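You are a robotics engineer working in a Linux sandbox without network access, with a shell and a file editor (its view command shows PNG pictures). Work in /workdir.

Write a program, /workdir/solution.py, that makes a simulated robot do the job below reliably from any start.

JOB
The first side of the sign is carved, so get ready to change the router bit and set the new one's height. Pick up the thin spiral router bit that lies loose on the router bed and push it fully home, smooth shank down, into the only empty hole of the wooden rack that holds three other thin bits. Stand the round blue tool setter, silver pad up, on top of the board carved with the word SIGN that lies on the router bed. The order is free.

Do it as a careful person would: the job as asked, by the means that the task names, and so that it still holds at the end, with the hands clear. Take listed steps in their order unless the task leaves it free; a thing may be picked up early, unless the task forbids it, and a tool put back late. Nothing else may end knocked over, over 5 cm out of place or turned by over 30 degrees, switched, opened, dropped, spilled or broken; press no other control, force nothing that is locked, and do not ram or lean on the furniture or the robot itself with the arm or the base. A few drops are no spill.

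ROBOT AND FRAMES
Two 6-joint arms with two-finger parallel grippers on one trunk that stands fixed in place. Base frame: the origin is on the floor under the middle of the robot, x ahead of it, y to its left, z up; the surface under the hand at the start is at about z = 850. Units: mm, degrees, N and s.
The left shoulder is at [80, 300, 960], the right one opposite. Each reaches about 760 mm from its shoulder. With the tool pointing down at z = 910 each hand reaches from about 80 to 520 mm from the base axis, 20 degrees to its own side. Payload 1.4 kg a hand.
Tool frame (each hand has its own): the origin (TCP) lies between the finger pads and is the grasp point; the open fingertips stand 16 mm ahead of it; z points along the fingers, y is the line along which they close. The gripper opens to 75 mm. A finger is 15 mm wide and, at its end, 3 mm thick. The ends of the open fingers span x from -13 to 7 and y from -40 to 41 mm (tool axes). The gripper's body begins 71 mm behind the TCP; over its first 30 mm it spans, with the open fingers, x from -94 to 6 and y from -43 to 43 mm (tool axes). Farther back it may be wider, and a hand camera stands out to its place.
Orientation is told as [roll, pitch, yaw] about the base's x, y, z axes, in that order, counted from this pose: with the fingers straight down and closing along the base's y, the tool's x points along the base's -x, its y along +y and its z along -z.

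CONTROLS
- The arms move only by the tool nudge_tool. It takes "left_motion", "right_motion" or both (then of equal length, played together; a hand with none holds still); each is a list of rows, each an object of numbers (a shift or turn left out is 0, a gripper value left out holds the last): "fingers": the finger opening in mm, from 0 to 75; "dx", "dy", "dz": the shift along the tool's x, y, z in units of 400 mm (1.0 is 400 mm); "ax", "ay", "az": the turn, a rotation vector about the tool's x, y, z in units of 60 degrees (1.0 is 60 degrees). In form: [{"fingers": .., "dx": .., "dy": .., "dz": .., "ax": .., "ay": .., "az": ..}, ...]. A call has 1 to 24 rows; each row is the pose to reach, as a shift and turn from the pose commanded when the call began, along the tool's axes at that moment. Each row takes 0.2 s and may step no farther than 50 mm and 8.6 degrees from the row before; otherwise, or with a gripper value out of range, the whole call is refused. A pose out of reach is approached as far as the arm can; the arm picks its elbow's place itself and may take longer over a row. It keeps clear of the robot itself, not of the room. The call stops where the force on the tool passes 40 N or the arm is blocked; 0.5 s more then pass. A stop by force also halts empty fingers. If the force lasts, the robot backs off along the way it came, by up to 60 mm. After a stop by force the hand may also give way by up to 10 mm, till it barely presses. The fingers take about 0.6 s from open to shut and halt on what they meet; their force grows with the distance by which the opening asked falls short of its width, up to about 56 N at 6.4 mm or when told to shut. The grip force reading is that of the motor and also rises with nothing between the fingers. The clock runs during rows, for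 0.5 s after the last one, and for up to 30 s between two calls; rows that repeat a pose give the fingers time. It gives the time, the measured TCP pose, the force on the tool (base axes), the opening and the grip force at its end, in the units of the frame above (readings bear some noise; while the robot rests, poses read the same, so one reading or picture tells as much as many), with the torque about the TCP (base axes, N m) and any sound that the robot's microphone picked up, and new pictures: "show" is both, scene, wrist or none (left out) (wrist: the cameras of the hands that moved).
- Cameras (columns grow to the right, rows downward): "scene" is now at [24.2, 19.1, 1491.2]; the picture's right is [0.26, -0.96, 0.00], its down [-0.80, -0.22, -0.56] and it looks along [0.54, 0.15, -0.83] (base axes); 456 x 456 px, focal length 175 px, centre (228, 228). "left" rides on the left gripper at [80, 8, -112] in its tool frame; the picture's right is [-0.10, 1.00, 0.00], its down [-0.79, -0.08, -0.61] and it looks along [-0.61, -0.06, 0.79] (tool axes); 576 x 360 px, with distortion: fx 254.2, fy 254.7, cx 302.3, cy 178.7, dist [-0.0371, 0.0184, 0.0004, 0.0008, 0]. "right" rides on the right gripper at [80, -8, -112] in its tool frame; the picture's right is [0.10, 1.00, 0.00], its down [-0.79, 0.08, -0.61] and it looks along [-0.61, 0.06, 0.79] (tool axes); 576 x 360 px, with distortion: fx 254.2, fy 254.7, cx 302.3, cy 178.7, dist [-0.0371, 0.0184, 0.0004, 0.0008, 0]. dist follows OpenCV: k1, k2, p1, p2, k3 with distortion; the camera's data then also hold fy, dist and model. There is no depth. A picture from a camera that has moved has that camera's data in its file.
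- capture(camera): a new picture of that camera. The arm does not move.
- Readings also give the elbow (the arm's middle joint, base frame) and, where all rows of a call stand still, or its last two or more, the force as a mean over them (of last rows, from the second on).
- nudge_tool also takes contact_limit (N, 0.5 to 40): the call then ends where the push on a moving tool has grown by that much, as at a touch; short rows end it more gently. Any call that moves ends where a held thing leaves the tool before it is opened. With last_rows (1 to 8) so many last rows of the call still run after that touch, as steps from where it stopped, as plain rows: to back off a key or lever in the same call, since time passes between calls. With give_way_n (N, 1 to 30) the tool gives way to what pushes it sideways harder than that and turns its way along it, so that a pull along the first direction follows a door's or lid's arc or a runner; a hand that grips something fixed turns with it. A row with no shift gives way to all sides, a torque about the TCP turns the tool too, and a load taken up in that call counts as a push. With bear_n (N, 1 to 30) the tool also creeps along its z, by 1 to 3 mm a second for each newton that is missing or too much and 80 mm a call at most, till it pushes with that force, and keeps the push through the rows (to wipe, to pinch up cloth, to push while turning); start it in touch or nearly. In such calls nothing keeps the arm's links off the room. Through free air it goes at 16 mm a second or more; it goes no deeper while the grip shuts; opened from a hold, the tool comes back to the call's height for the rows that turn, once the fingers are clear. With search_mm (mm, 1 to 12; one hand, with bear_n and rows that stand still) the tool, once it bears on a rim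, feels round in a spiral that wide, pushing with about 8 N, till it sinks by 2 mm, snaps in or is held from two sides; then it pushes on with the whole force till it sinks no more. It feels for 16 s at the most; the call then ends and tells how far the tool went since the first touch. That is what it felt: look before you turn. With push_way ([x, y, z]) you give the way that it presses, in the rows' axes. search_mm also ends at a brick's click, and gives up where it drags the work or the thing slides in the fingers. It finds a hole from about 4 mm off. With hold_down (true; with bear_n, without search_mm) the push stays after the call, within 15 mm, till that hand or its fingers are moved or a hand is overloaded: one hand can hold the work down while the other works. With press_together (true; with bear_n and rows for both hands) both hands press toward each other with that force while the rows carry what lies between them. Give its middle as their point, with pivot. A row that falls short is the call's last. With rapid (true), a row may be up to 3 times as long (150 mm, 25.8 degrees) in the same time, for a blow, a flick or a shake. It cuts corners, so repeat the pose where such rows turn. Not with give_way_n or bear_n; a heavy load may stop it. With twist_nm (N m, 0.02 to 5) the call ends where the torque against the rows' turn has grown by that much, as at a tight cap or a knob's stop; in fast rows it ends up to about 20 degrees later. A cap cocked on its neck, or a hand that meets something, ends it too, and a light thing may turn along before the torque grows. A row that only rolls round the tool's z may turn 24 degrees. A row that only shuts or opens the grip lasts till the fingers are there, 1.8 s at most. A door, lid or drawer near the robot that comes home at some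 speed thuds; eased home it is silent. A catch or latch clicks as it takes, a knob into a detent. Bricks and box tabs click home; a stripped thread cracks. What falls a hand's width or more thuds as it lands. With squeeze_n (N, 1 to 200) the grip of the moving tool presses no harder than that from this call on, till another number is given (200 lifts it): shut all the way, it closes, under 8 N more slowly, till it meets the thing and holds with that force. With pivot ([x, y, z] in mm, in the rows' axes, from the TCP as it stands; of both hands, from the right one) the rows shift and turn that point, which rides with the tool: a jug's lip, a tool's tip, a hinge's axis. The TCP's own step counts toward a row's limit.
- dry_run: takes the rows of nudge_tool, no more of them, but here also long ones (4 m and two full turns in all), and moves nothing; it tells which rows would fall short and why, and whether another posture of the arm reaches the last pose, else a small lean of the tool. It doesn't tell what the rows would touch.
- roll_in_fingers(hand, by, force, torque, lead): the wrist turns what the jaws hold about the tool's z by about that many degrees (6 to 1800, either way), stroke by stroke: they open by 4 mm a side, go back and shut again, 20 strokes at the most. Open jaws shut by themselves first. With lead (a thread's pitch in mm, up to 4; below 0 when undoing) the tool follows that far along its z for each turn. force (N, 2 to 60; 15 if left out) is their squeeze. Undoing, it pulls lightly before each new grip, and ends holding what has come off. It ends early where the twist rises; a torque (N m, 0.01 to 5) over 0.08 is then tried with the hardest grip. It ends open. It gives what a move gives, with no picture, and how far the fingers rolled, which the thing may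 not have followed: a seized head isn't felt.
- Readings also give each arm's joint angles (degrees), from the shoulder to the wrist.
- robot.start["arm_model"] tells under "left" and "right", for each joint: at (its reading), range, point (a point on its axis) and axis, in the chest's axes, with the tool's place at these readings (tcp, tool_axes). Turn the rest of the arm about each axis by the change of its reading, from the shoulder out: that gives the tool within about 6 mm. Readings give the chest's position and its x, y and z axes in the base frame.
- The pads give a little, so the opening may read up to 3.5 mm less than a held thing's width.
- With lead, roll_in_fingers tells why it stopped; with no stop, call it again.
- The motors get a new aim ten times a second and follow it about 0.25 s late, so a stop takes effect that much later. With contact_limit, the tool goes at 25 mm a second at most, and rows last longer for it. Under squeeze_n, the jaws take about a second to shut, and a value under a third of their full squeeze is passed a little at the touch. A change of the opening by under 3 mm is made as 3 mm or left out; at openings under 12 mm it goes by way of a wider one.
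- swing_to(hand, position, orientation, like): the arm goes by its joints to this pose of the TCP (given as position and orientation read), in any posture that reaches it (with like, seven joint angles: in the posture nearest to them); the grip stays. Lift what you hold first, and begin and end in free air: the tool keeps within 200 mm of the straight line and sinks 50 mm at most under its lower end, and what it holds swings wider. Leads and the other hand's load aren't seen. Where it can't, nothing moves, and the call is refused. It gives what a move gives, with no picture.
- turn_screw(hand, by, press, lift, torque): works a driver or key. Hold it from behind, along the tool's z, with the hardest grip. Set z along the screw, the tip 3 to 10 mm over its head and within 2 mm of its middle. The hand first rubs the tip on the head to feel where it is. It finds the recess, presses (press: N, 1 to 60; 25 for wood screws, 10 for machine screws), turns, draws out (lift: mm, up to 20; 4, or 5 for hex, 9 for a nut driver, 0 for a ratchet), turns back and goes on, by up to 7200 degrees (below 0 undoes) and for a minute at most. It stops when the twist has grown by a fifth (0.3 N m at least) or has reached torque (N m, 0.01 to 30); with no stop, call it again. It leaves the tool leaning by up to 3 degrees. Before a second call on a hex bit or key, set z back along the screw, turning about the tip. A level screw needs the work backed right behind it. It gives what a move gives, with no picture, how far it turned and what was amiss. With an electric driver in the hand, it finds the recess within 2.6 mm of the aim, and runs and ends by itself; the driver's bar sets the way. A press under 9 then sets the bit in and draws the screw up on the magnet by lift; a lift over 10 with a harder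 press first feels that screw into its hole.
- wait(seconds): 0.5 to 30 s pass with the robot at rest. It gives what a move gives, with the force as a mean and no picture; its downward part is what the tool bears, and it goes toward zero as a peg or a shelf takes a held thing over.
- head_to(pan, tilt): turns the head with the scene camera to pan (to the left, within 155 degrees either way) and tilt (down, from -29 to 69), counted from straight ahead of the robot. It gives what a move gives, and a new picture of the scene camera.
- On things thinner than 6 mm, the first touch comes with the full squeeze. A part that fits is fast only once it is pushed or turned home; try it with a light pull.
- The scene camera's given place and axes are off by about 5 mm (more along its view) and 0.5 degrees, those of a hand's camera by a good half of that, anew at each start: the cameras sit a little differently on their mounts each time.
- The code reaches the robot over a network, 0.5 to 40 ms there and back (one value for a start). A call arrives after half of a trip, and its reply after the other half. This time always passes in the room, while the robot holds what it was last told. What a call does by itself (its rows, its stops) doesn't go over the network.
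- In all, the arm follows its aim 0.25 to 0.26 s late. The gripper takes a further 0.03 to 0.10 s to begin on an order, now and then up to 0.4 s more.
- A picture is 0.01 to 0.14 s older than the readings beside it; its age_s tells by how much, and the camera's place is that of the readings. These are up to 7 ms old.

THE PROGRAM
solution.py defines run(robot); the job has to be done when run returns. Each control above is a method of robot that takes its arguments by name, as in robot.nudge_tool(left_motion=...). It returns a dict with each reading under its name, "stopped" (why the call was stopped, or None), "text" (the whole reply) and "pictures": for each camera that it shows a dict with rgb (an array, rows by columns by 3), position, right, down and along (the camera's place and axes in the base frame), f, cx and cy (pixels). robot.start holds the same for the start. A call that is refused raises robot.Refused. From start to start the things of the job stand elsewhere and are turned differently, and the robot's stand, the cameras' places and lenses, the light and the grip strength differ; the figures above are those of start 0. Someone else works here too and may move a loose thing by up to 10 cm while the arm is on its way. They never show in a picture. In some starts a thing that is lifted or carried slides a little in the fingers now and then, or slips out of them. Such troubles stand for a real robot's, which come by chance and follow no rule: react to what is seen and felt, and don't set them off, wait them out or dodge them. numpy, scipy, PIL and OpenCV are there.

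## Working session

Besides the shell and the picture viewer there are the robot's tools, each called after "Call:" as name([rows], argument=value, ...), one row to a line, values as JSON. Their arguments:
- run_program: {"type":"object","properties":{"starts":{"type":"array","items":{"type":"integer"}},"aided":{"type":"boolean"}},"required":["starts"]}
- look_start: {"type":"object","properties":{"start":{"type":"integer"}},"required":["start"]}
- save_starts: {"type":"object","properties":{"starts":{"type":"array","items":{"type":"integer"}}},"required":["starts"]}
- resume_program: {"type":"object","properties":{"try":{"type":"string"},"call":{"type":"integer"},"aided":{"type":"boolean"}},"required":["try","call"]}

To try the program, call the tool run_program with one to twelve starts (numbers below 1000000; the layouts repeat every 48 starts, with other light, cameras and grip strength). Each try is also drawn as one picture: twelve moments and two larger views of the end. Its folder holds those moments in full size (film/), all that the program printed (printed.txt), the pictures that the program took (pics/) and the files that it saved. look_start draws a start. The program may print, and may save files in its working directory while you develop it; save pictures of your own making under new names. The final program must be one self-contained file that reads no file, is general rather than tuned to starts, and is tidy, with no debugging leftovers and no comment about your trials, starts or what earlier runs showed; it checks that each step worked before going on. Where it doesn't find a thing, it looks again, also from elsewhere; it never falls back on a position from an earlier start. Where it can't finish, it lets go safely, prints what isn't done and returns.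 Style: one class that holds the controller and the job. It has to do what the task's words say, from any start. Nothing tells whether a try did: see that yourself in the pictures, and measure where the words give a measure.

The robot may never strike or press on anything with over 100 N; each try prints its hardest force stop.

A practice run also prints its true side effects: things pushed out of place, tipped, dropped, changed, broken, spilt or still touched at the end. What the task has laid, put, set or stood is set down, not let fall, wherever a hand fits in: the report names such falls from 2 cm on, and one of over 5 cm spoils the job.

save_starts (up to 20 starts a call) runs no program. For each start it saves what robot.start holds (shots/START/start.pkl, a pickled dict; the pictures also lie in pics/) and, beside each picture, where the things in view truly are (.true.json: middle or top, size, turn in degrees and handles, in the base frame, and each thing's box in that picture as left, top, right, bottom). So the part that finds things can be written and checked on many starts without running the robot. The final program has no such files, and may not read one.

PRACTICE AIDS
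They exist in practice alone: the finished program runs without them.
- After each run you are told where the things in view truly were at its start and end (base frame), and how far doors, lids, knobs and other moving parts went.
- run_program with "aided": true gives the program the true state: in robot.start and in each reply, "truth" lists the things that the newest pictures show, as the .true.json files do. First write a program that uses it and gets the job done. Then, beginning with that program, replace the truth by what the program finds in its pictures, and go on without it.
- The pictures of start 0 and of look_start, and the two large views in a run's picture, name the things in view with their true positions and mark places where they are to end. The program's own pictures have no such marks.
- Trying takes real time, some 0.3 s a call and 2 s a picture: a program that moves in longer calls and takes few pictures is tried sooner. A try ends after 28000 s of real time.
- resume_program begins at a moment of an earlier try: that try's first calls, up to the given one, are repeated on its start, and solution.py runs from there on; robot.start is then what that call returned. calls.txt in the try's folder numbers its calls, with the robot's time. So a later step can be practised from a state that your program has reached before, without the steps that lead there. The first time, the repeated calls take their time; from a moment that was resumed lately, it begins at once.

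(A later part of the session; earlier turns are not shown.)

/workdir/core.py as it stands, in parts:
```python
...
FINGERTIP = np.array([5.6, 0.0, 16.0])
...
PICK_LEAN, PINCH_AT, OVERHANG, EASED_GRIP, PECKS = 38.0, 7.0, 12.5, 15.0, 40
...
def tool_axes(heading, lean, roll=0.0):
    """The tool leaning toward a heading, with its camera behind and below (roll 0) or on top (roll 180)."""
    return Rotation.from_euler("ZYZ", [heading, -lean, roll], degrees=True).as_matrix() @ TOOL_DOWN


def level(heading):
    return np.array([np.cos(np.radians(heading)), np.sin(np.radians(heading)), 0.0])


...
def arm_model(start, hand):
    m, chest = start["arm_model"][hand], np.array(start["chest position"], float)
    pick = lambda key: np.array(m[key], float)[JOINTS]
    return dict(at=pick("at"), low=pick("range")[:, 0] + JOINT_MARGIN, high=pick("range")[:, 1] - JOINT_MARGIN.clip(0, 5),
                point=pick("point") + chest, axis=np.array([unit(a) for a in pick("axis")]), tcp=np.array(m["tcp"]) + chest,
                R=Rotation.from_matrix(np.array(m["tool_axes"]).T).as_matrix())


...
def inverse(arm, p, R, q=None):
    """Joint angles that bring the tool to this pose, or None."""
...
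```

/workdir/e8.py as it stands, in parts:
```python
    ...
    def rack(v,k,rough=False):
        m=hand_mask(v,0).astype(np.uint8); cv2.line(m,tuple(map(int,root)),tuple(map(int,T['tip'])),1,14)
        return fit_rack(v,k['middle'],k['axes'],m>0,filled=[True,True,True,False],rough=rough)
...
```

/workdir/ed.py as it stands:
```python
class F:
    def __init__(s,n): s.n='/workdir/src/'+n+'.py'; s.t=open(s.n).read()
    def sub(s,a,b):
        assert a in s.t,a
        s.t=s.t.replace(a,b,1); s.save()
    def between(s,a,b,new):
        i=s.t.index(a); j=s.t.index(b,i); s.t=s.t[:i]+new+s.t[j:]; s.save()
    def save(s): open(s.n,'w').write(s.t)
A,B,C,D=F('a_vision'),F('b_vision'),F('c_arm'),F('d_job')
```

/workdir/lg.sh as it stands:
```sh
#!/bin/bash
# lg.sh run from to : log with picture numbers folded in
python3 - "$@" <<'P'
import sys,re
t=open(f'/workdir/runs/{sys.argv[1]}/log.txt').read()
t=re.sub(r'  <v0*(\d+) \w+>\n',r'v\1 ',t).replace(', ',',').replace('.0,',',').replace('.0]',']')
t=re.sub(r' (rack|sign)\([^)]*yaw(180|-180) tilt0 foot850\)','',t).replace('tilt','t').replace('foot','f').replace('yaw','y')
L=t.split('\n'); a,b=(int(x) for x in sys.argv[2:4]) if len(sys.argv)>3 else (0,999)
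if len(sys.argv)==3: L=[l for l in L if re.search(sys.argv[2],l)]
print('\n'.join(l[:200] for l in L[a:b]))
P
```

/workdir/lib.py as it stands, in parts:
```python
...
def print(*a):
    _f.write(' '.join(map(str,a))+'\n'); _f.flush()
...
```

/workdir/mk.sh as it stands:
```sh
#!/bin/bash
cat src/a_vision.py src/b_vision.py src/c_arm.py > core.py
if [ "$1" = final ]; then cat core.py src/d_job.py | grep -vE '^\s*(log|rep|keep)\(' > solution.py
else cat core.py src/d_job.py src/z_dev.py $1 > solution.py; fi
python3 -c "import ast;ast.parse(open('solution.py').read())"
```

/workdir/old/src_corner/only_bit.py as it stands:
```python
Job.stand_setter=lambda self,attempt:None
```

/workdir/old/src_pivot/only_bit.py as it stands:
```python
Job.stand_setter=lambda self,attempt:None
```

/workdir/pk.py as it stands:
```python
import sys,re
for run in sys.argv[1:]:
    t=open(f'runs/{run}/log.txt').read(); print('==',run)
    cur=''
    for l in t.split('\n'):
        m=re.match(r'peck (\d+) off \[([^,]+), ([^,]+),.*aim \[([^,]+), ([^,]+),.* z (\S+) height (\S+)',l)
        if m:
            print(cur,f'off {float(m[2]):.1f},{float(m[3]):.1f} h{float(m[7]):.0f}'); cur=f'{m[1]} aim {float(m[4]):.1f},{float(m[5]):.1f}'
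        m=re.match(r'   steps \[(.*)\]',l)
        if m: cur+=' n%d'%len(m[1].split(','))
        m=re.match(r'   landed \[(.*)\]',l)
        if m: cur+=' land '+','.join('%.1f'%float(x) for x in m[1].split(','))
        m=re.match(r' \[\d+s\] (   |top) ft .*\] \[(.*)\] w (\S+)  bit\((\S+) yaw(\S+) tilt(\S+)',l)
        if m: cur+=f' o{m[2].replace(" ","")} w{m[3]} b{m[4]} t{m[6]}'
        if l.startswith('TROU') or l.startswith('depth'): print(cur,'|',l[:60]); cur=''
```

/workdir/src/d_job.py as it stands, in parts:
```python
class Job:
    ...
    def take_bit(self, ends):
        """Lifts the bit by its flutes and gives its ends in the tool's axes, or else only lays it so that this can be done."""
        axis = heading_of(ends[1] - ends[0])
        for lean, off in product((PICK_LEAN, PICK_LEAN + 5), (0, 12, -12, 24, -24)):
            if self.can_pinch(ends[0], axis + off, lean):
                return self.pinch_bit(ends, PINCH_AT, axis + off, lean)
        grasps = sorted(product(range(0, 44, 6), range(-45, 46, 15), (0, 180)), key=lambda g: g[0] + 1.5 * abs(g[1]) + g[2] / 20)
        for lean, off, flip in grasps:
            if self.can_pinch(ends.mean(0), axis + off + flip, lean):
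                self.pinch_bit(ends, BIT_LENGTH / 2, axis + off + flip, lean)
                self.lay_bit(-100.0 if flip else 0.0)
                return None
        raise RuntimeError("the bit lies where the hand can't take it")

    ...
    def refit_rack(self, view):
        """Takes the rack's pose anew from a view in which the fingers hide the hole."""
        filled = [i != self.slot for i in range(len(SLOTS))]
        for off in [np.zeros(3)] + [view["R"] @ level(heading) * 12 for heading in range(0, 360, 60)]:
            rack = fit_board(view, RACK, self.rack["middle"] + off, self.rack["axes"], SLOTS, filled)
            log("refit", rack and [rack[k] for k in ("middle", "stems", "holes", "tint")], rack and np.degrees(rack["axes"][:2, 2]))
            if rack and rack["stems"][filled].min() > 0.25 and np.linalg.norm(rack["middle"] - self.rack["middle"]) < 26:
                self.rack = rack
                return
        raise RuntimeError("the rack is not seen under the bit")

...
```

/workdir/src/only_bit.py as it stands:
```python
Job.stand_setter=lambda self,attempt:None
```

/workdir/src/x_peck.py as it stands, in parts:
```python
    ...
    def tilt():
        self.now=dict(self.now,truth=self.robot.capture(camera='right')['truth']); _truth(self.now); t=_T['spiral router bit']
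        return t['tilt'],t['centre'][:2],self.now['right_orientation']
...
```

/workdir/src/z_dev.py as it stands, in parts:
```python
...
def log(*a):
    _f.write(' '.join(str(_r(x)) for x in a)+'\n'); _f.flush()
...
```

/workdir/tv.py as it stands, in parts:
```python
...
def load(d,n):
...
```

Call:
run_program(starts=[6,12,34,3], aided=true)

```text
start 6: the program ran to its end; ended at 187 s after 166 calls; force stops 0; side effects: none; picture: runs/034_start6/film.png
truly, at the start (base frame, mm): front bit rack hole top [480.0, -278.0, 854.0], turned 180.0 degrees; tool setter middle [528.0, 107.0, 858.0], turned -98.0 degrees; carved sign middle [463.0, 277.0, 856.0], turned 170.0 degrees; engraving router bit middle [480.0, -306.0, 873.0], turned 180.0 degrees; bit rack middle [480.0, -320.0, 860.0], turned 180.0 degrees; ball-nose router bit middle [480.0, -334.0, 873.0], turned 180.0 degrees; tool setter pad middle [528.0, 107.0, 868.0], slid to -0.0 (shut 0.0, open 3.0); forward jog key middle [620.0, -453.0, 903.0], slid to -0.0 (shut 0.0, open 3.0); left jog key middle [645.0, -426.0, 903.0], slid to -0.0 (shut 0.0, open 3.0); locating pin middle [610.0, -125.0, 876.0], turned -90.0 degrees; collet spanner middle [673.0, -348.0, 852.0], turned 0.0 degrees; hold-down clamp middle [661.0, 171.0, 860.0], turned 91.0 degrees; down jog key middle [616.0, -508.0, 903.0], slid to -0.0 (shut 0.0, open 3.0); locating pin middle [640.0, -125.0, 876.0], turned -90.0 degrees; right jog key middle [645.0, -480.0, 903.0], slid to -0.0 (shut 0.0, open 3.0); back jog key middle [670.0, -453.0, 903.0], slid to -0.0 (shut 0.0, open 3.0)
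truly, at the end (base frame, mm): spiral router bit middle [482.0, -280.0, 873.0], turned -173.0 degrees; front bit rack hole top [482.0, -280.0, 854.0], turned 179.0 degrees; tool setter middle [528.0, 107.0, 858.0], turned -98.0 degrees; carved sign middle [463.0, 277.0, 856.0], turned 170.0 degrees; fine router bit middle [481.0, -364.0, 873.0], turned 179.0 degrees; ball-nose router bit middle [481.0, -336.0, 873.0], turned 179.0 degrees; bit rack middle [481.0, -322.0, 860.0], turned 179.0 degrees; engraving router bit middle [481.0, -308.0, 873.0], turned 179.0 degrees; down jog key middle [616.0, -508.0, 903.0], slid to -0.0 (shut 0.0, open 3.0); forward jog key middle [620.0, -453.0, 903.0], slid to -0.0 (shut 0.0, open 3.0)
truly, parts that move: tool setter pad slides from 0 (shut) to 3 (open) mm: -0 at the start, -0 to -0 on the way, -0 at the end; forward jog key slides from 0 (shut) to 3 (open) mm: -0 at the start, -0 to -0 on the way, -0 at the end; left jog key slides from 0 (shut) to 3 (open) mm: -0 at the start, -0 to -0 on the way, -0 at the end; down jog key slides from 0 (shut) to 3 (open) mm: -0 at the start, -0 to -0 on the way, -0 at the end; right jog key slides from 0 (shut) to 3 (open) mm: -0 at the start, -0 to -0 on the way, -0 at the end; back jog key slides from 0 (shut) to 3 (open) mm: -0 at the start, -0 to -0 on the way, -0 at the end; up jog key slides from 0 (shut) to 3 (open) mm: -0 at the start, -0 to -0 on the way, -0 at the end; program dial turns from 0 (shut) to 180 (open) degrees: 180 at the start, 180 to 180 on the way, 180 at the end

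start 12: the program ran to its end; ended at 446 s after 393 calls; force stops 0; side effects: none; picture: runs/034_start12/film.png
truly, at the start (base frame, mm): spiral router bit middle [469.0, -180.0, 852.0], turned 90.0 degrees; front bit rack hole top [480.0, -278.0, 854.0], turned 180.0 degrees; tool setter middle [511.0, 64.0, 858.0], turned 144.0 degrees; carved sign middle [559.0, 324.0, 856.0], turned -91.0 degrees; engraving router bit middle [480.0, -306.0, 873.0], turned 180.0 degrees; bit rack middle [480.0, -320.0, 860.0], turned 180.0 degrees; ball-nose router bit middle [480.0, -334.0, 873.0], turned 180.0 degrees; tool setter pad middle [511.0, 64.0, 868.0], slid to -0.0 (shut 0.0, open 3.0); forward jog key middle [620.0, -453.0, 903.0], slid to -0.0 (shut 0.0, open 3.0); locating pin middle [610.0, -125.0, 876.0], turned -90.0 degrees; collet spanner middle [673.0, -348.0, 852.0], turned 0.0 degrees; wing nut middle [659.0, 171.0, 876.0], turned -90.0 degrees; hold-down clamp middle [661.0, 171.0, 860.0], turned 91.0 degrees; locating pin middle [640.0, -125.0, 876.0], turned -90.0 degrees; down jog key middle [616.0, -508.0, 903.0], slid to -0.0 (shut 0.0, open 3.0); right jog key middle [645.0, -480.0, 903.0], slid to -0.0 (shut 0.0, open 3.0)
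truly, at the end (base frame, mm): front bit rack hole top [480.0, -278.0, 854.0], turned 180.0 degrees; tool setter middle [511.0, 64.0, 858.0], turned 144.0 degrees; carved sign middle [559.0, 324.0, 856.0], turned -91.0 degrees; fine router bit middle [480.0, -362.0, 873.0], turned 180.0 degrees; ball-nose router bit middle [480.0, -334.0, 873.0], turned 180.0 degrees; bit rack middle [480.0, -320.0, 860.0], turned 180.0 degrees; engraving router bit middle [480.0, -306.0, 873.0], turned 180.0 degrees; down jog key middle [616.0, -508.0, 903.0], slid to -0.0 (shut 0.0, open 3.0); forward jog key middle [620.0, -453.0, 903.0], slid to -0.0 (shut 0.0, open 3.0)
truly, parts that move: tool setter pad slides from 0 (shut) to 3 (open) mm: -0 at the start, -0 to -0 on the way, -0 at the end; forward jog key slides from 0 (shut) to 3 (open) mm: -0 at the start, -0 to -0 on the way, -0 at the end; down jog key slides from 0 (shut) to 3 (open) mm: -0 at the start, -0 to -0 on the way, -0 at the end; right jog key slides from 0 (shut) to 3 (open) mm: -0 at the start, -0 to -0 on the way, -0 at the end; back jog key slides from 0 (shut) to 3 (open) mm: -0 at the start, -0 to -0 on the way, -0 at the end; home key slides from 0 (shut) to 3 (open) mm: -0 at the start, -0 to -0 on the way, -0 at the end; up jog key slides from 0 (shut) to 3 (open) mm: -0 at the start, -0 to -0 on the way, -0 at the end; left jog key slides from 0 (shut) to 3 (open) mm: -0 at the start, -0 to -0 on the way, -0 at the end
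Not done: the spiral bit is not home in the rack (the loose bit is not to be seen).

start 34: the program ran to its end; ended at 116 s after 84 calls; force stops 0; side effects: none; picture: runs/034_start34/film.png
truly, at the start (base frame, mm): spiral router bit middle [619.0, -130.0, 852.0], turned 90.0 degrees; front bit rack hole top [630.0, -228.0, 854.0], turned 180.0 degrees; tool setter middle [512.0, 120.0, 858.0], turned 145.0 degrees; carved sign middle [589.0, 368.0, 856.0], turned 57.0 degrees; tool setter pad middle [512.0, 120.0, 868.0], slid to -0.0 (shut 0.0, open 3.0); bit rack middle [630.0, -270.0, 860.0], turned 180.0 degrees; hold-down clamp middle [811.0, 221.0, 860.0], turned 91.0 degrees; collet spanner middle [823.0, -298.0, 852.0], turned 0.0 degrees; program dial middle [785.0, -515.0, 909.0], turned to 180.0 degrees (shut 0.0, open 180.0)
truly, at the end (base frame, mm): spiral router bit middle [711.0, -131.0, 851.0], turned 89.0 degrees; front bit rack hole top [630.0, -228.0, 854.0], turned 180.0 degrees; tool setter middle [512.0, 120.0, 858.0], turned 145.0 degrees; carved sign middle [589.0, 368.0, 856.0], turned 57.0 degrees
truly, parts that move: tool setter pad slides from 0 (shut) to 3 (open) mm: -0 at the start, -0 to -0 on the way, -0 at the end; program dial turns from 0 (shut) to 180 (open) degrees: 180 at the start, 180 to 180 on the way, 180 at the end; power switch turns from 0 (shut) to 90 (open) degrees: 0 at the start, 0 to 0 on the way, 0 at the end; emergency stop button slides from 0 (shut) to 8 (open) mm: 0 at the start, 0 to 0 on the way, 0 at the end; forward jog key slides from 0 (shut) to 3 (open) mm: -0 at the start, -0 to -0 on the way, -0 at the end; down jog key slides from 0 (shut) to 3 (open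) mm: -0 at the start, -0 to -0 on the way, -0 at the end; right jog key slides from 0 (shut) to 3 (open) mm: -0 at the start, -0 to -0 on the way, -0 at the end; up jog key slides from 0 (shut) to 3 (open) mm: -0 at the start, -0 to -0 on the way, -0 at the end
Not done: the spiral bit is not home in the rack (the bit lies where the hand can't take it).

start 3: the program ran to its end; ended at 184 s after 165 calls; force stops 0; side effects: none; picture: runs/034_start3/film.png
truly, at the start (base frame, mm): spiral router bit middle [419.0, -180.0, 852.0], turned 90.0 degrees; front bit rack hole top [430.0, -278.0, 854.0], turned 180.0 degrees; tool setter middle [409.0, 127.0, 858.0], turned 33.0 degrees; carved sign middle [485.0, 397.0, 856.0], turned 77.0 degrees; engraving router bit middle [430.0, -306.0, 873.0], turned 180.0 degrees; bit rack middle [430.0, -320.0, 860.0], turned 180.0 degrees; ball-nose router bit middle [430.0, -334.0, 873.0], turned 180.0 degrees; tool setter pad middle [409.0, 127.0, 868.0], slid to -0.0 (shut 0.0, open 3.0); forward jog key middle [570.0, -453.0, 903.0], slid to -0.0 (shut 0.0, open 3.0); collet spanner middle [623.0, -348.0, 852.0], turned 0.0 degrees; locating pin middle [560.0, -125.0, 876.0], turned -90.0 degrees; hold-down clamp middle [611.0, 171.0, 860.0], turned 91.0 degrees; locating pin middle [590.0, -125.0, 876.0], turned -90.0 degrees; down jog key middle [566.0, -508.0, 903.0], slid to -0.0 (shut 0.0, open 3.0); right jog key middle [595.0, -480.0, 903.0], slid to -0.0 (shut 0.0, open 3.0); back jog key middle [620.0, -453.0, 903.0], slid to -0.0 (shut 0.0, open 3.0)
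truly, at the end (base frame, mm): front bit rack hole top [432.0, -279.0, 854.0], turned 180.0 degrees; tool setter middle [409.0, 127.0, 858.0], turned 33.0 degrees; carved sign middle [485.0, 397.0, 856.0], turned 77.0 degrees; fine router bit middle [431.0, -363.0, 873.0], turned 180.0 degrees; ball-nose router bit middle [431.0, -335.0, 873.0], turned 180.0 degrees; bit rack middle [431.0, -321.0, 860.0], turned 180.0 degrees; engraving router bit middle [431.0, -307.0, 873.0], turned 180.0 degrees; down jog key middle [566.0, -508.0, 903.0], slid to -0.0 (shut 0.0, open 3.0); forward jog key middle [570.0, -453.0, 903.0], slid to -0.0 (shut 0.0, open 3.0); program dial middle [585.0, -565.0, 909.0], turned to 180.0 degrees (shut 0.0, open 180.0); right jog key middle [595.0, -480.0, 903.0], slid to -0.0 (shut 0.0, open 3.0); left jog key middle [595.0, -426.0, 903.0], slid to -0.0 (shut 0.0, open 3.0); tool setter pad middle [409.0, 127.0, 868.0], slid to -0.0 (shut 0.0, open 3.0); back jog key middle [620.0, -453.0, 903.0], slid to -0.0 (shut 0.0, open 3.0); power switch middle [585.0, -655.0, 909.0], turned to 0.0 degrees (shut 0.0, open 90.0)
truly, parts that move: tool setter pad slides from 0 (shut) to 3 (open) mm: -0 at the start, -0 to -0 on the way, -0 at the end; forward jog key slides from 0 (shut) to 3 (open) mm: -0 at the start, -0 to -0 on the way, -0 at the end; down jog key slides from 0 (shut) to 3 (open) mm: -0 at the start, -0 to -0 on the way, -0 at the end; right jog key slides from 0 (shut) to 3 (open) mm: -0 at the start, -0 to -0 on the way, -0 at the end; back jog key slides from 0 (shut) to 3 (open) mm: -0 at the start, -0 to -0 on the way, -0 at the end; program dial turns from 0 (shut) to 180 (open) degrees: 180 at the start, 180 to 180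 on the way, 180 at the end; up jog key slides from 0 (shut) to 3 (open) mm: -0 at the start, -0 to -0 on the way, -0 at the end; power switch turns from 0 (shut) to 90 (open) degrees: 0 at the start, 0 to 0 on the way, 0 at the end
```

```bash
cd /workdir && for s in 6 12 34 3; do echo == $s; ./lg.sh 034_start$s 'range|lying|rest|overh|dipped|pinched|TROU|trouble|depth|home|^height|end ft|top ft|^t ' | head -40 | cut -c1-150; done
```

```text
== 6
range 0.971 150.009
lying [[3.09,-0.89,-4.58],[-26.43,-0.51,19.41]]
 [62s] pinched ft [453.8,-165,861.9] [2.1,-40,-5] w 1.4  bit(471,-174,852 y91 t88 f849)
rest off [-27.53,2.49,26.45]
 [68s] resting ft [440.8,-264.5,909.6] [3.7,-44.2,-6.8] w 1.4  bit(456,-268,898 y91 t85 f894)
rest off [-15.13,2.06,18.54]
 [70s] resting ft [453.2,-265.7,900.7] [7.5,-43,-7.3] w 1.4  bit(468,-268,889 y93 t86 f885)
rest off [-11.96,0.67,1.42]
 [79s] resting ft [455.7,-266.9,884.2] [7.3,-42.9,-7.3] w 1.4  bit(471,-269,872 y92 t86 f869)
 [83s] dipped ft [456.3,-266.7,880] [7.2,-42.6,-7.3] w 20.3  bit(471,-269,871 y90 t90 f869)
overhang 10.937 tail -6.166 -0.006 5.761
lying [[0.93,-0.07,-8.39],[-27.92,0.35,16.35]]
 [85s] pinched ft [457.5,-266.9,881.1] [7.3,-43,-7.4] w 1.4  bit(471,-269,872 y90 t90 f869)
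t [4.57,-6.06,0]
t [2.33,-0.04,0.27]
 [124s] top ft [473.9,-275.7,901.5] [-15,46.1,105.5] w 1.4  bit(482,-271,889 y-172 t177 f870)
depth 16.807 [-0.03,-0.47,-0.05] 3.482 [-1.3,-0.2,6.2]
 [169s] home ft [473.4,-285,885.1] [-16.4,47,104.7] w 1.4  bit(482,-280,873 y-173 t176 f854) rack(482,-322,860 y179 t0 f850)
range 0.986 149.713
height 24.0
 [182s] end ft [478.6,-319,954.5] [0.5,-6.3,-3.1] w 74.5  bit(482,-280,873 y-173 t180 f854) rack(481,-322,860 y179 t0 f850)
== 12
range 0.924 148.992
lying [[3.39,3.69,-5.24],[-24.68,3.67,20.3]]
 [49s] pinched ft [463.5,-182.9,849.8] [-0.3,-40.5,2.1] w 1.5  bit(474,-184,852 y92 t89 f849)
rest off [-38.1,-5.4,42.3]
 [55s] resting ft [431.2,-276.7,911.4] [0.3,-40.6,3.2] w 1.5  bit(440,-275,912 y93 t89 f910)
rest off [-15.46,-3.78,14.49]
 [58s] resting ft [453.2,-274.1,883.9] [-2.3,-39.4,4.3] w 1.5  bit(462,-274,884 y89 t90 f882)
rest off [-11.39,-0.38,1.41]
 [66s] resting ft [456.2,-270.2,871.5] [-1.5,-39.7,3.8] w 1.5  bit(465,-270,872 y89 t90 f870)
TROUBLE the rack is not seen under the bit
 [71s] trouble ft [455.9,-269.6,868] [-1.6,-40.1,4.1] w 20.4  bit(466,-269,871 y90 t90 f869)
range 0.783 148.68
TROUBLE the loose bit is not to be seen
 [149s] trouble ft [353.3,152.9,969.8] [0,-28.3,59] w 0.0  bit(466,-269,871 y90 t90 f869)
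range 0.8 147.141
TROUBLE the loose bit is not to be seen
 [227s] trouble ft [352.1,152.7,961] [-0.2,-27.1,59.1] w 0.0  bit(466,-269,871 y90 t90 f869)
range 0.91 148.675
TROUBLE the loose bit is not to be seen
 [297s] trouble ft [352.5,151.6,956.4] [-0.1,-26.4,59.2] w 0.0  bit(466,-269,871 y90 t90 f869)
range 0.911 148.996
TROUBLE the loose bit is not to be seen
 [367s] trouble ft [352.1,152.1,959] [-0.2,-27.3,59.1] w 0.0  bit(466,-269,871 y90 t90 f869)
range 0.893 147.608
TROUBLE the loose bit is not to be seen
 [438s] trouble ft [352.6,152.9,955.6] [0.2,-26.7,58.8] w 0.0  bit(466,-269,871 y90 t90 f869)
== 34
range 0.502 139.072
range 0.976 138.904
TROUBLE the bit lies where the hand can't take it
 [44s] trouble ft [703.6,-136.6,893.9] [-0.3,-48.2,14.9] w 0.0  bit(711,-131,851 y89 t90 f849)
range 0.729 150.288
TROUBLE a place is out of the right hand's sight
 [56s] trouble ft [598.4,-283.6,949.8] [0.1,-29.7,18.3] w 0.0  bit(711,-131,851 y89 t90 f849)
range 0.643 152.394
TROUBLE the bit lies where the hand can't take it
 [68s] trouble ft [694.9,-133.4,879.5] [0.2,-46.6,15.2] w 0.0  bit(711,-131,851 y89 t90 f849)
range 0.448 138.926
TROUBLE the bit lies where the hand can't take it
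 [81s] trouble ft [701,-137.3,887] [0.1,-47.4,14.4] w 0.0  bit(711,-131,851 y89 t90 f849)
range 0.541 147.818
TROUBLE the bit lies where the hand can't take it
 [95s] trouble ft [702.1,-136.1,891.3] [-0.2,-48,15] w 0.0  bit(711,-131,851 y89 t90 f849)
range 0.587 149.524
TROUBLE the bit lies where the hand can't take it
 [108s] trouble ft [697.6,-138.8,876.1] [-0.2,-46.1,14.6] w 0.0  bit(711,-131,851 y89 t90 f849)
== 3
range 0.923 146.368
lying [[3.66,0.82,-5.56],[-24.04,0.79,20.08]]
 [65s] pinched ft [415,-186.1,843.1] [-0.7,-39.5,0.2] w 1.4  bit(424,-183,852 y90 t89 f849)
rest off [-42.1,2.1,49]
 [71s] resting ft [377.7,-270.3,910.7] [0,-37.4,1.1] w 1.4  bit(387,-268,919 y90 t91 f916)
rest off [-16.5,-0.58,16.04]
 [74s] resting ft [401.8,-273,877.9] [-0.2,-36.7,0.6] w 1.4  bit(411,-271,886 y89 t92 f883)
rest off [-10.85,-1.15,2.25]
 [80s] resting ft [407.5,-271.7,864.2] [-0.5,-36.4,1] w 1.4  bit(418,-271,872 y89 t92 f869)
 [84s] dipped ft [404.6,-271.7,860.4] [-0.5,-36.1,1.1] w 20.3  bit(418,-271,871 y90 t90 f869)
overhang 13.948 tail -6.733 0.392 5.218
lying [[1.8,0.34,-8.33],[-27.3,0.4,16.11]]
 [87s] pinched ft [404.6,-271.6,860.2] [-0.5,-36.1,1.1] w 1.4  bit(418,-271,871 y91 t90 f869)
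t [-1.06,0.34,0.02]
t [0.33,0.92,-0.03]
 [120s] top ft [437.1,-278.9,903.1] [2.3,51.3,119.6] w 1.4  bit(430,-274,889 y-175 t178 f870)
depth 16.649 [0.36,-0.79,0.01] 2.96 [-1,-0.5,6.3]
 [167s] home ft [437.7,-285.6,886.4] [0,52.3,117.9] w 1.4  bit(431,-280,873 y-175 t177 f854) rack(431,-321,860 y179 t0 f850)
range 0.779 146.535
height 24.0
 [180s] end ft [446.7,-324.4,961.7] [0.3,-3.3,-3.8] w 74.6  bit(432,-279,873 y-175 t180 f854)
```

```bash
cd /workdir && cat > t34.py <<'E'
from core import *
import pickle
st=pickle.load(open('shots/34/start.pkl','rb')); arm=arm_model(st,'right'); print(arm['low'],arm['high'])
sh=arm['point'][1]
for roll in (0,180):
  for lean in (38,43,46,50,56,64,72):
    out=[]
    for z in (850,880):
        best=0
        for r in range(540,800,4):
            p=np.array([sh[0],sh[1],z])+r*level(15); R=tool_axes(15,lean,roll)
            q=inverse(arm,p-R@FINGERTIP,R)
            if q is not None: best=r
        out.append(best)
    print(roll,lean,out)
print(sh, np.hypot(711-sh[0],-131-sh[1]))
E
python3 t34.py; ./lg.sh 034_start12 'refit' | tail -8;  python3 pk.py 034_start6 034_start3
```

```text
[-143.  -83.   21.  -84.    7. -113.] [168. 113. 170.  84. 173. 113.]
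0 38 [616, 608]
0 43 [640, 632]
0 46 [652, 648]
0 50 [672, 664]
0 56 [692, 688]
0 64 [720, 716]
0 72 [744, 740]
180 38 [0, 0]
180 43 [0, 0]
180 46 [0, 0]
180 50 [0, 0]
180 56 [0, 0]
180 64 [0, 0]
180 72 [0, 0]
[  79.9 -300.1  959.7] 653.3620895032095
v8 refit [[484.4,-318.2,871.2],[0.37,0.55,0.57,-0.78],[0.16,0.5,0.62,0.12],-0.019] [1.93,0.43]
v9 refit [[485.1,-317.7,871.3],[0.21,0.54,0.55,-0.22],[0.49,0.53,0.55,0.19],-0.015] [1.1,1.3]
refit [[485.1,-317.7,871.3],[0.21,0.54,0.55,-0.22],[0.49,0.53,0.55,0.19],-0.015] [1.11,1.3]
refit [[485.1,-317.7,871.3],[0.21,0.54,0.55,-0.22],[0.49,0.53,0.55,0.19],-0.015] [1.1,1.31]
refit [[485.1,-317.7,871.3],[0.21,0.54,0.55,-0.22],[0.49,0.53,0.55,0.19],-0.015] [1.1,1.31]
refit [[485.1,-317.7,871.3],[0.21,0.54,0.55,-0.22],[0.49,0.53,0.55,0.19],-0.015] [1.1,1.31]
refit [[467.7,-319.5,862.2],[-0.06,-0.04,-0.03,-0.33],[-0.04,-0.05,-0.11,-0.05],-0.028] [-7.51,-2.45]
refit [[467.4,-319.5,862.3],[-0.06,-0.04,-0.03,-0.41],[-0.04,-0.05,-0.11,-0.05],-0.028] [-7.39,-2.53]
== 034_start6
 o-15.0,46.1,105.5 w1.4 b482,-271,889 t177 off 3.2,7.4 h4
0 aim 0.0,-0.0 n7 land 0.8,-0.2,0.7 off -0.7,1.4 h3
1 aim 0.1,-0.1 n7 land 0.6,0.4,-4.7 | depth 16.807 [-0.03, -0.47, -0.05] 3.482 [-1.3, -0.2, 6.2]
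== 034_start3
 o2.3,51.3,119.6 w1.4 b430,-274,889 t178 off 0.3,4.1 h5
0 aim 0.0,-0.0 n8 land 1.3,0.2,-0.1 off 1.3,1.9 h3
1 aim 0.0,-0.0 n8 land 0.3,0.1,-5.4 | depth 16.649 [0.36, -0.79, 0.01] 2.96 [-1.0, -0.5, 6.3]
```

```bash
cd /workdir && cat > e11.py <<'E'
from ed import *
D.sub('''if rack and rack["stems"][filled].min() > 0.25 and np.linalg.norm(rack["middle"] - self.rack["middle"]) < 26:''',
'''stems = rack["stems"][filled] if rack else np.zeros(1)
            if stems.min() > 0.08 and stems.mean() > 0.3 and np.linalg.norm(rack["middle"] - self.rack["middle"]) < 26:''')
D.sub("product((PICK_LEAN, PICK_LEAN + 5), (0, 12","product(PICK_LEAN + np.array([0, 5, 9]), (0, 12")
D.sub("product(range(0, 44, 6), range(-45","product(range(0, 49, 6), range(-45")
E
python3 e11.py && ./mk.sh src/only_bit.py; cat > sm.py <<'E'
"""sm.py RUNPREFIX : summary of the bit part"""
import sys,re,glob,numpy as np
for d in sorted(glob.glob(f'runs/{sys.argv[1]}*'),key=lambda p:int(p.split('start')[1])):
    L=open(d+'/log.txt').read().split('\n'); out=[]; n=0
    def tr(l):
        m=re.search(r'bit\((-?\d+),(-?\d+),(\d+) yaw(-?\d+) tilt(\d+)',l); r=re.search(r'rack\((-?\d+),(-?\d+),\d+ yaw(-?\d+)',l)
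        return [int(x) for x in m.groups()],[int(x) for x in r.groups()]
    fl=lambda l:[float(x) for x in re.findall(r'-?\d+\.?\d*',l)]
    for i,l in enumerate(L):
        if l.startswith('pinch off'): out.append('p')
        if l.startswith('rest off') and fl(l)[2]<8:
            b,r=tr(L[i+1]); out.append('rest %.1f/%d h%.1f/%d'%(-fl(l)[0],r[0]-20-b[0]+19,fl(l)[2],b[2]-870))
        if l.startswith('overhang'):
            b,r=tr(L[i-1]); f=fl(l); out.append('oh %.1f/%d tail %.1f,%.1f'%(f[0],r[0]-20-b[0]+19,f[1],f[3]))
        if l.startswith('peck'): n+=1; last=l
        if 'landed' in l and fl(l)[2]<-3:
            a=fl(last.split('aim')[1]); f=fl(l); out.append('IN#%d at %.1f,%.1f h%.1f'%(n,a[0]+f[0],a[1]+f[1],a[4])); n=0
        if l.startswith('depth'): out.append('d%.1f'%fl(l)[0])
        if l.startswith('TROUBLE'): out.append('!!'+l[8:]+(' #%d'%n if n else '')); n=0
        if l.startswith('height'): out.append(l)
        if 'end ft' in l: b,r=tr(l); out.append(f'{l.split()[0]} {b} {r}')
    print(d[5:],' | '.join(out))
E
python3 sm.py 034
```

```text
034_start3 p | p | rest 10.8/11 h2.2/2 | oh 13.9/11 tail -6.7,5.2 | IN#2 at 0.3,0.1 h3.5 | d16.6 | height 24.0 | [180s] [432, -279, 873, -175, 180] [431, -321, 180]
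034_start6 p | p | rest 12.0/8 h1.4/2 | oh 10.9/8 tail -6.2,5.8 | IN#2 at 0.7,0.3 h3.0 | d16.8 | height 24.0 | [182s] [482, -280, 873, -173, 180] [481, -322, 179]
034_start12 p | rest 11.4/14 h1.4/2 | !!the rack is not seen under the bit | !!the loose bit is not to be seen | !!the loose bit is not to be seen | !!the loose bit is not to be seen | !!the loose bit is not to be seen | !!the loose bit is not to be seen
034_start34 !!the bit lies where the hand can't take it | !!a place is out of the right hand's sight | !!the bit lies where the hand can't take it | !!the bit lies where the hand can't take it | !!the bit lies where the hand can't take it | !!the bit lies where the hand can't take it
```

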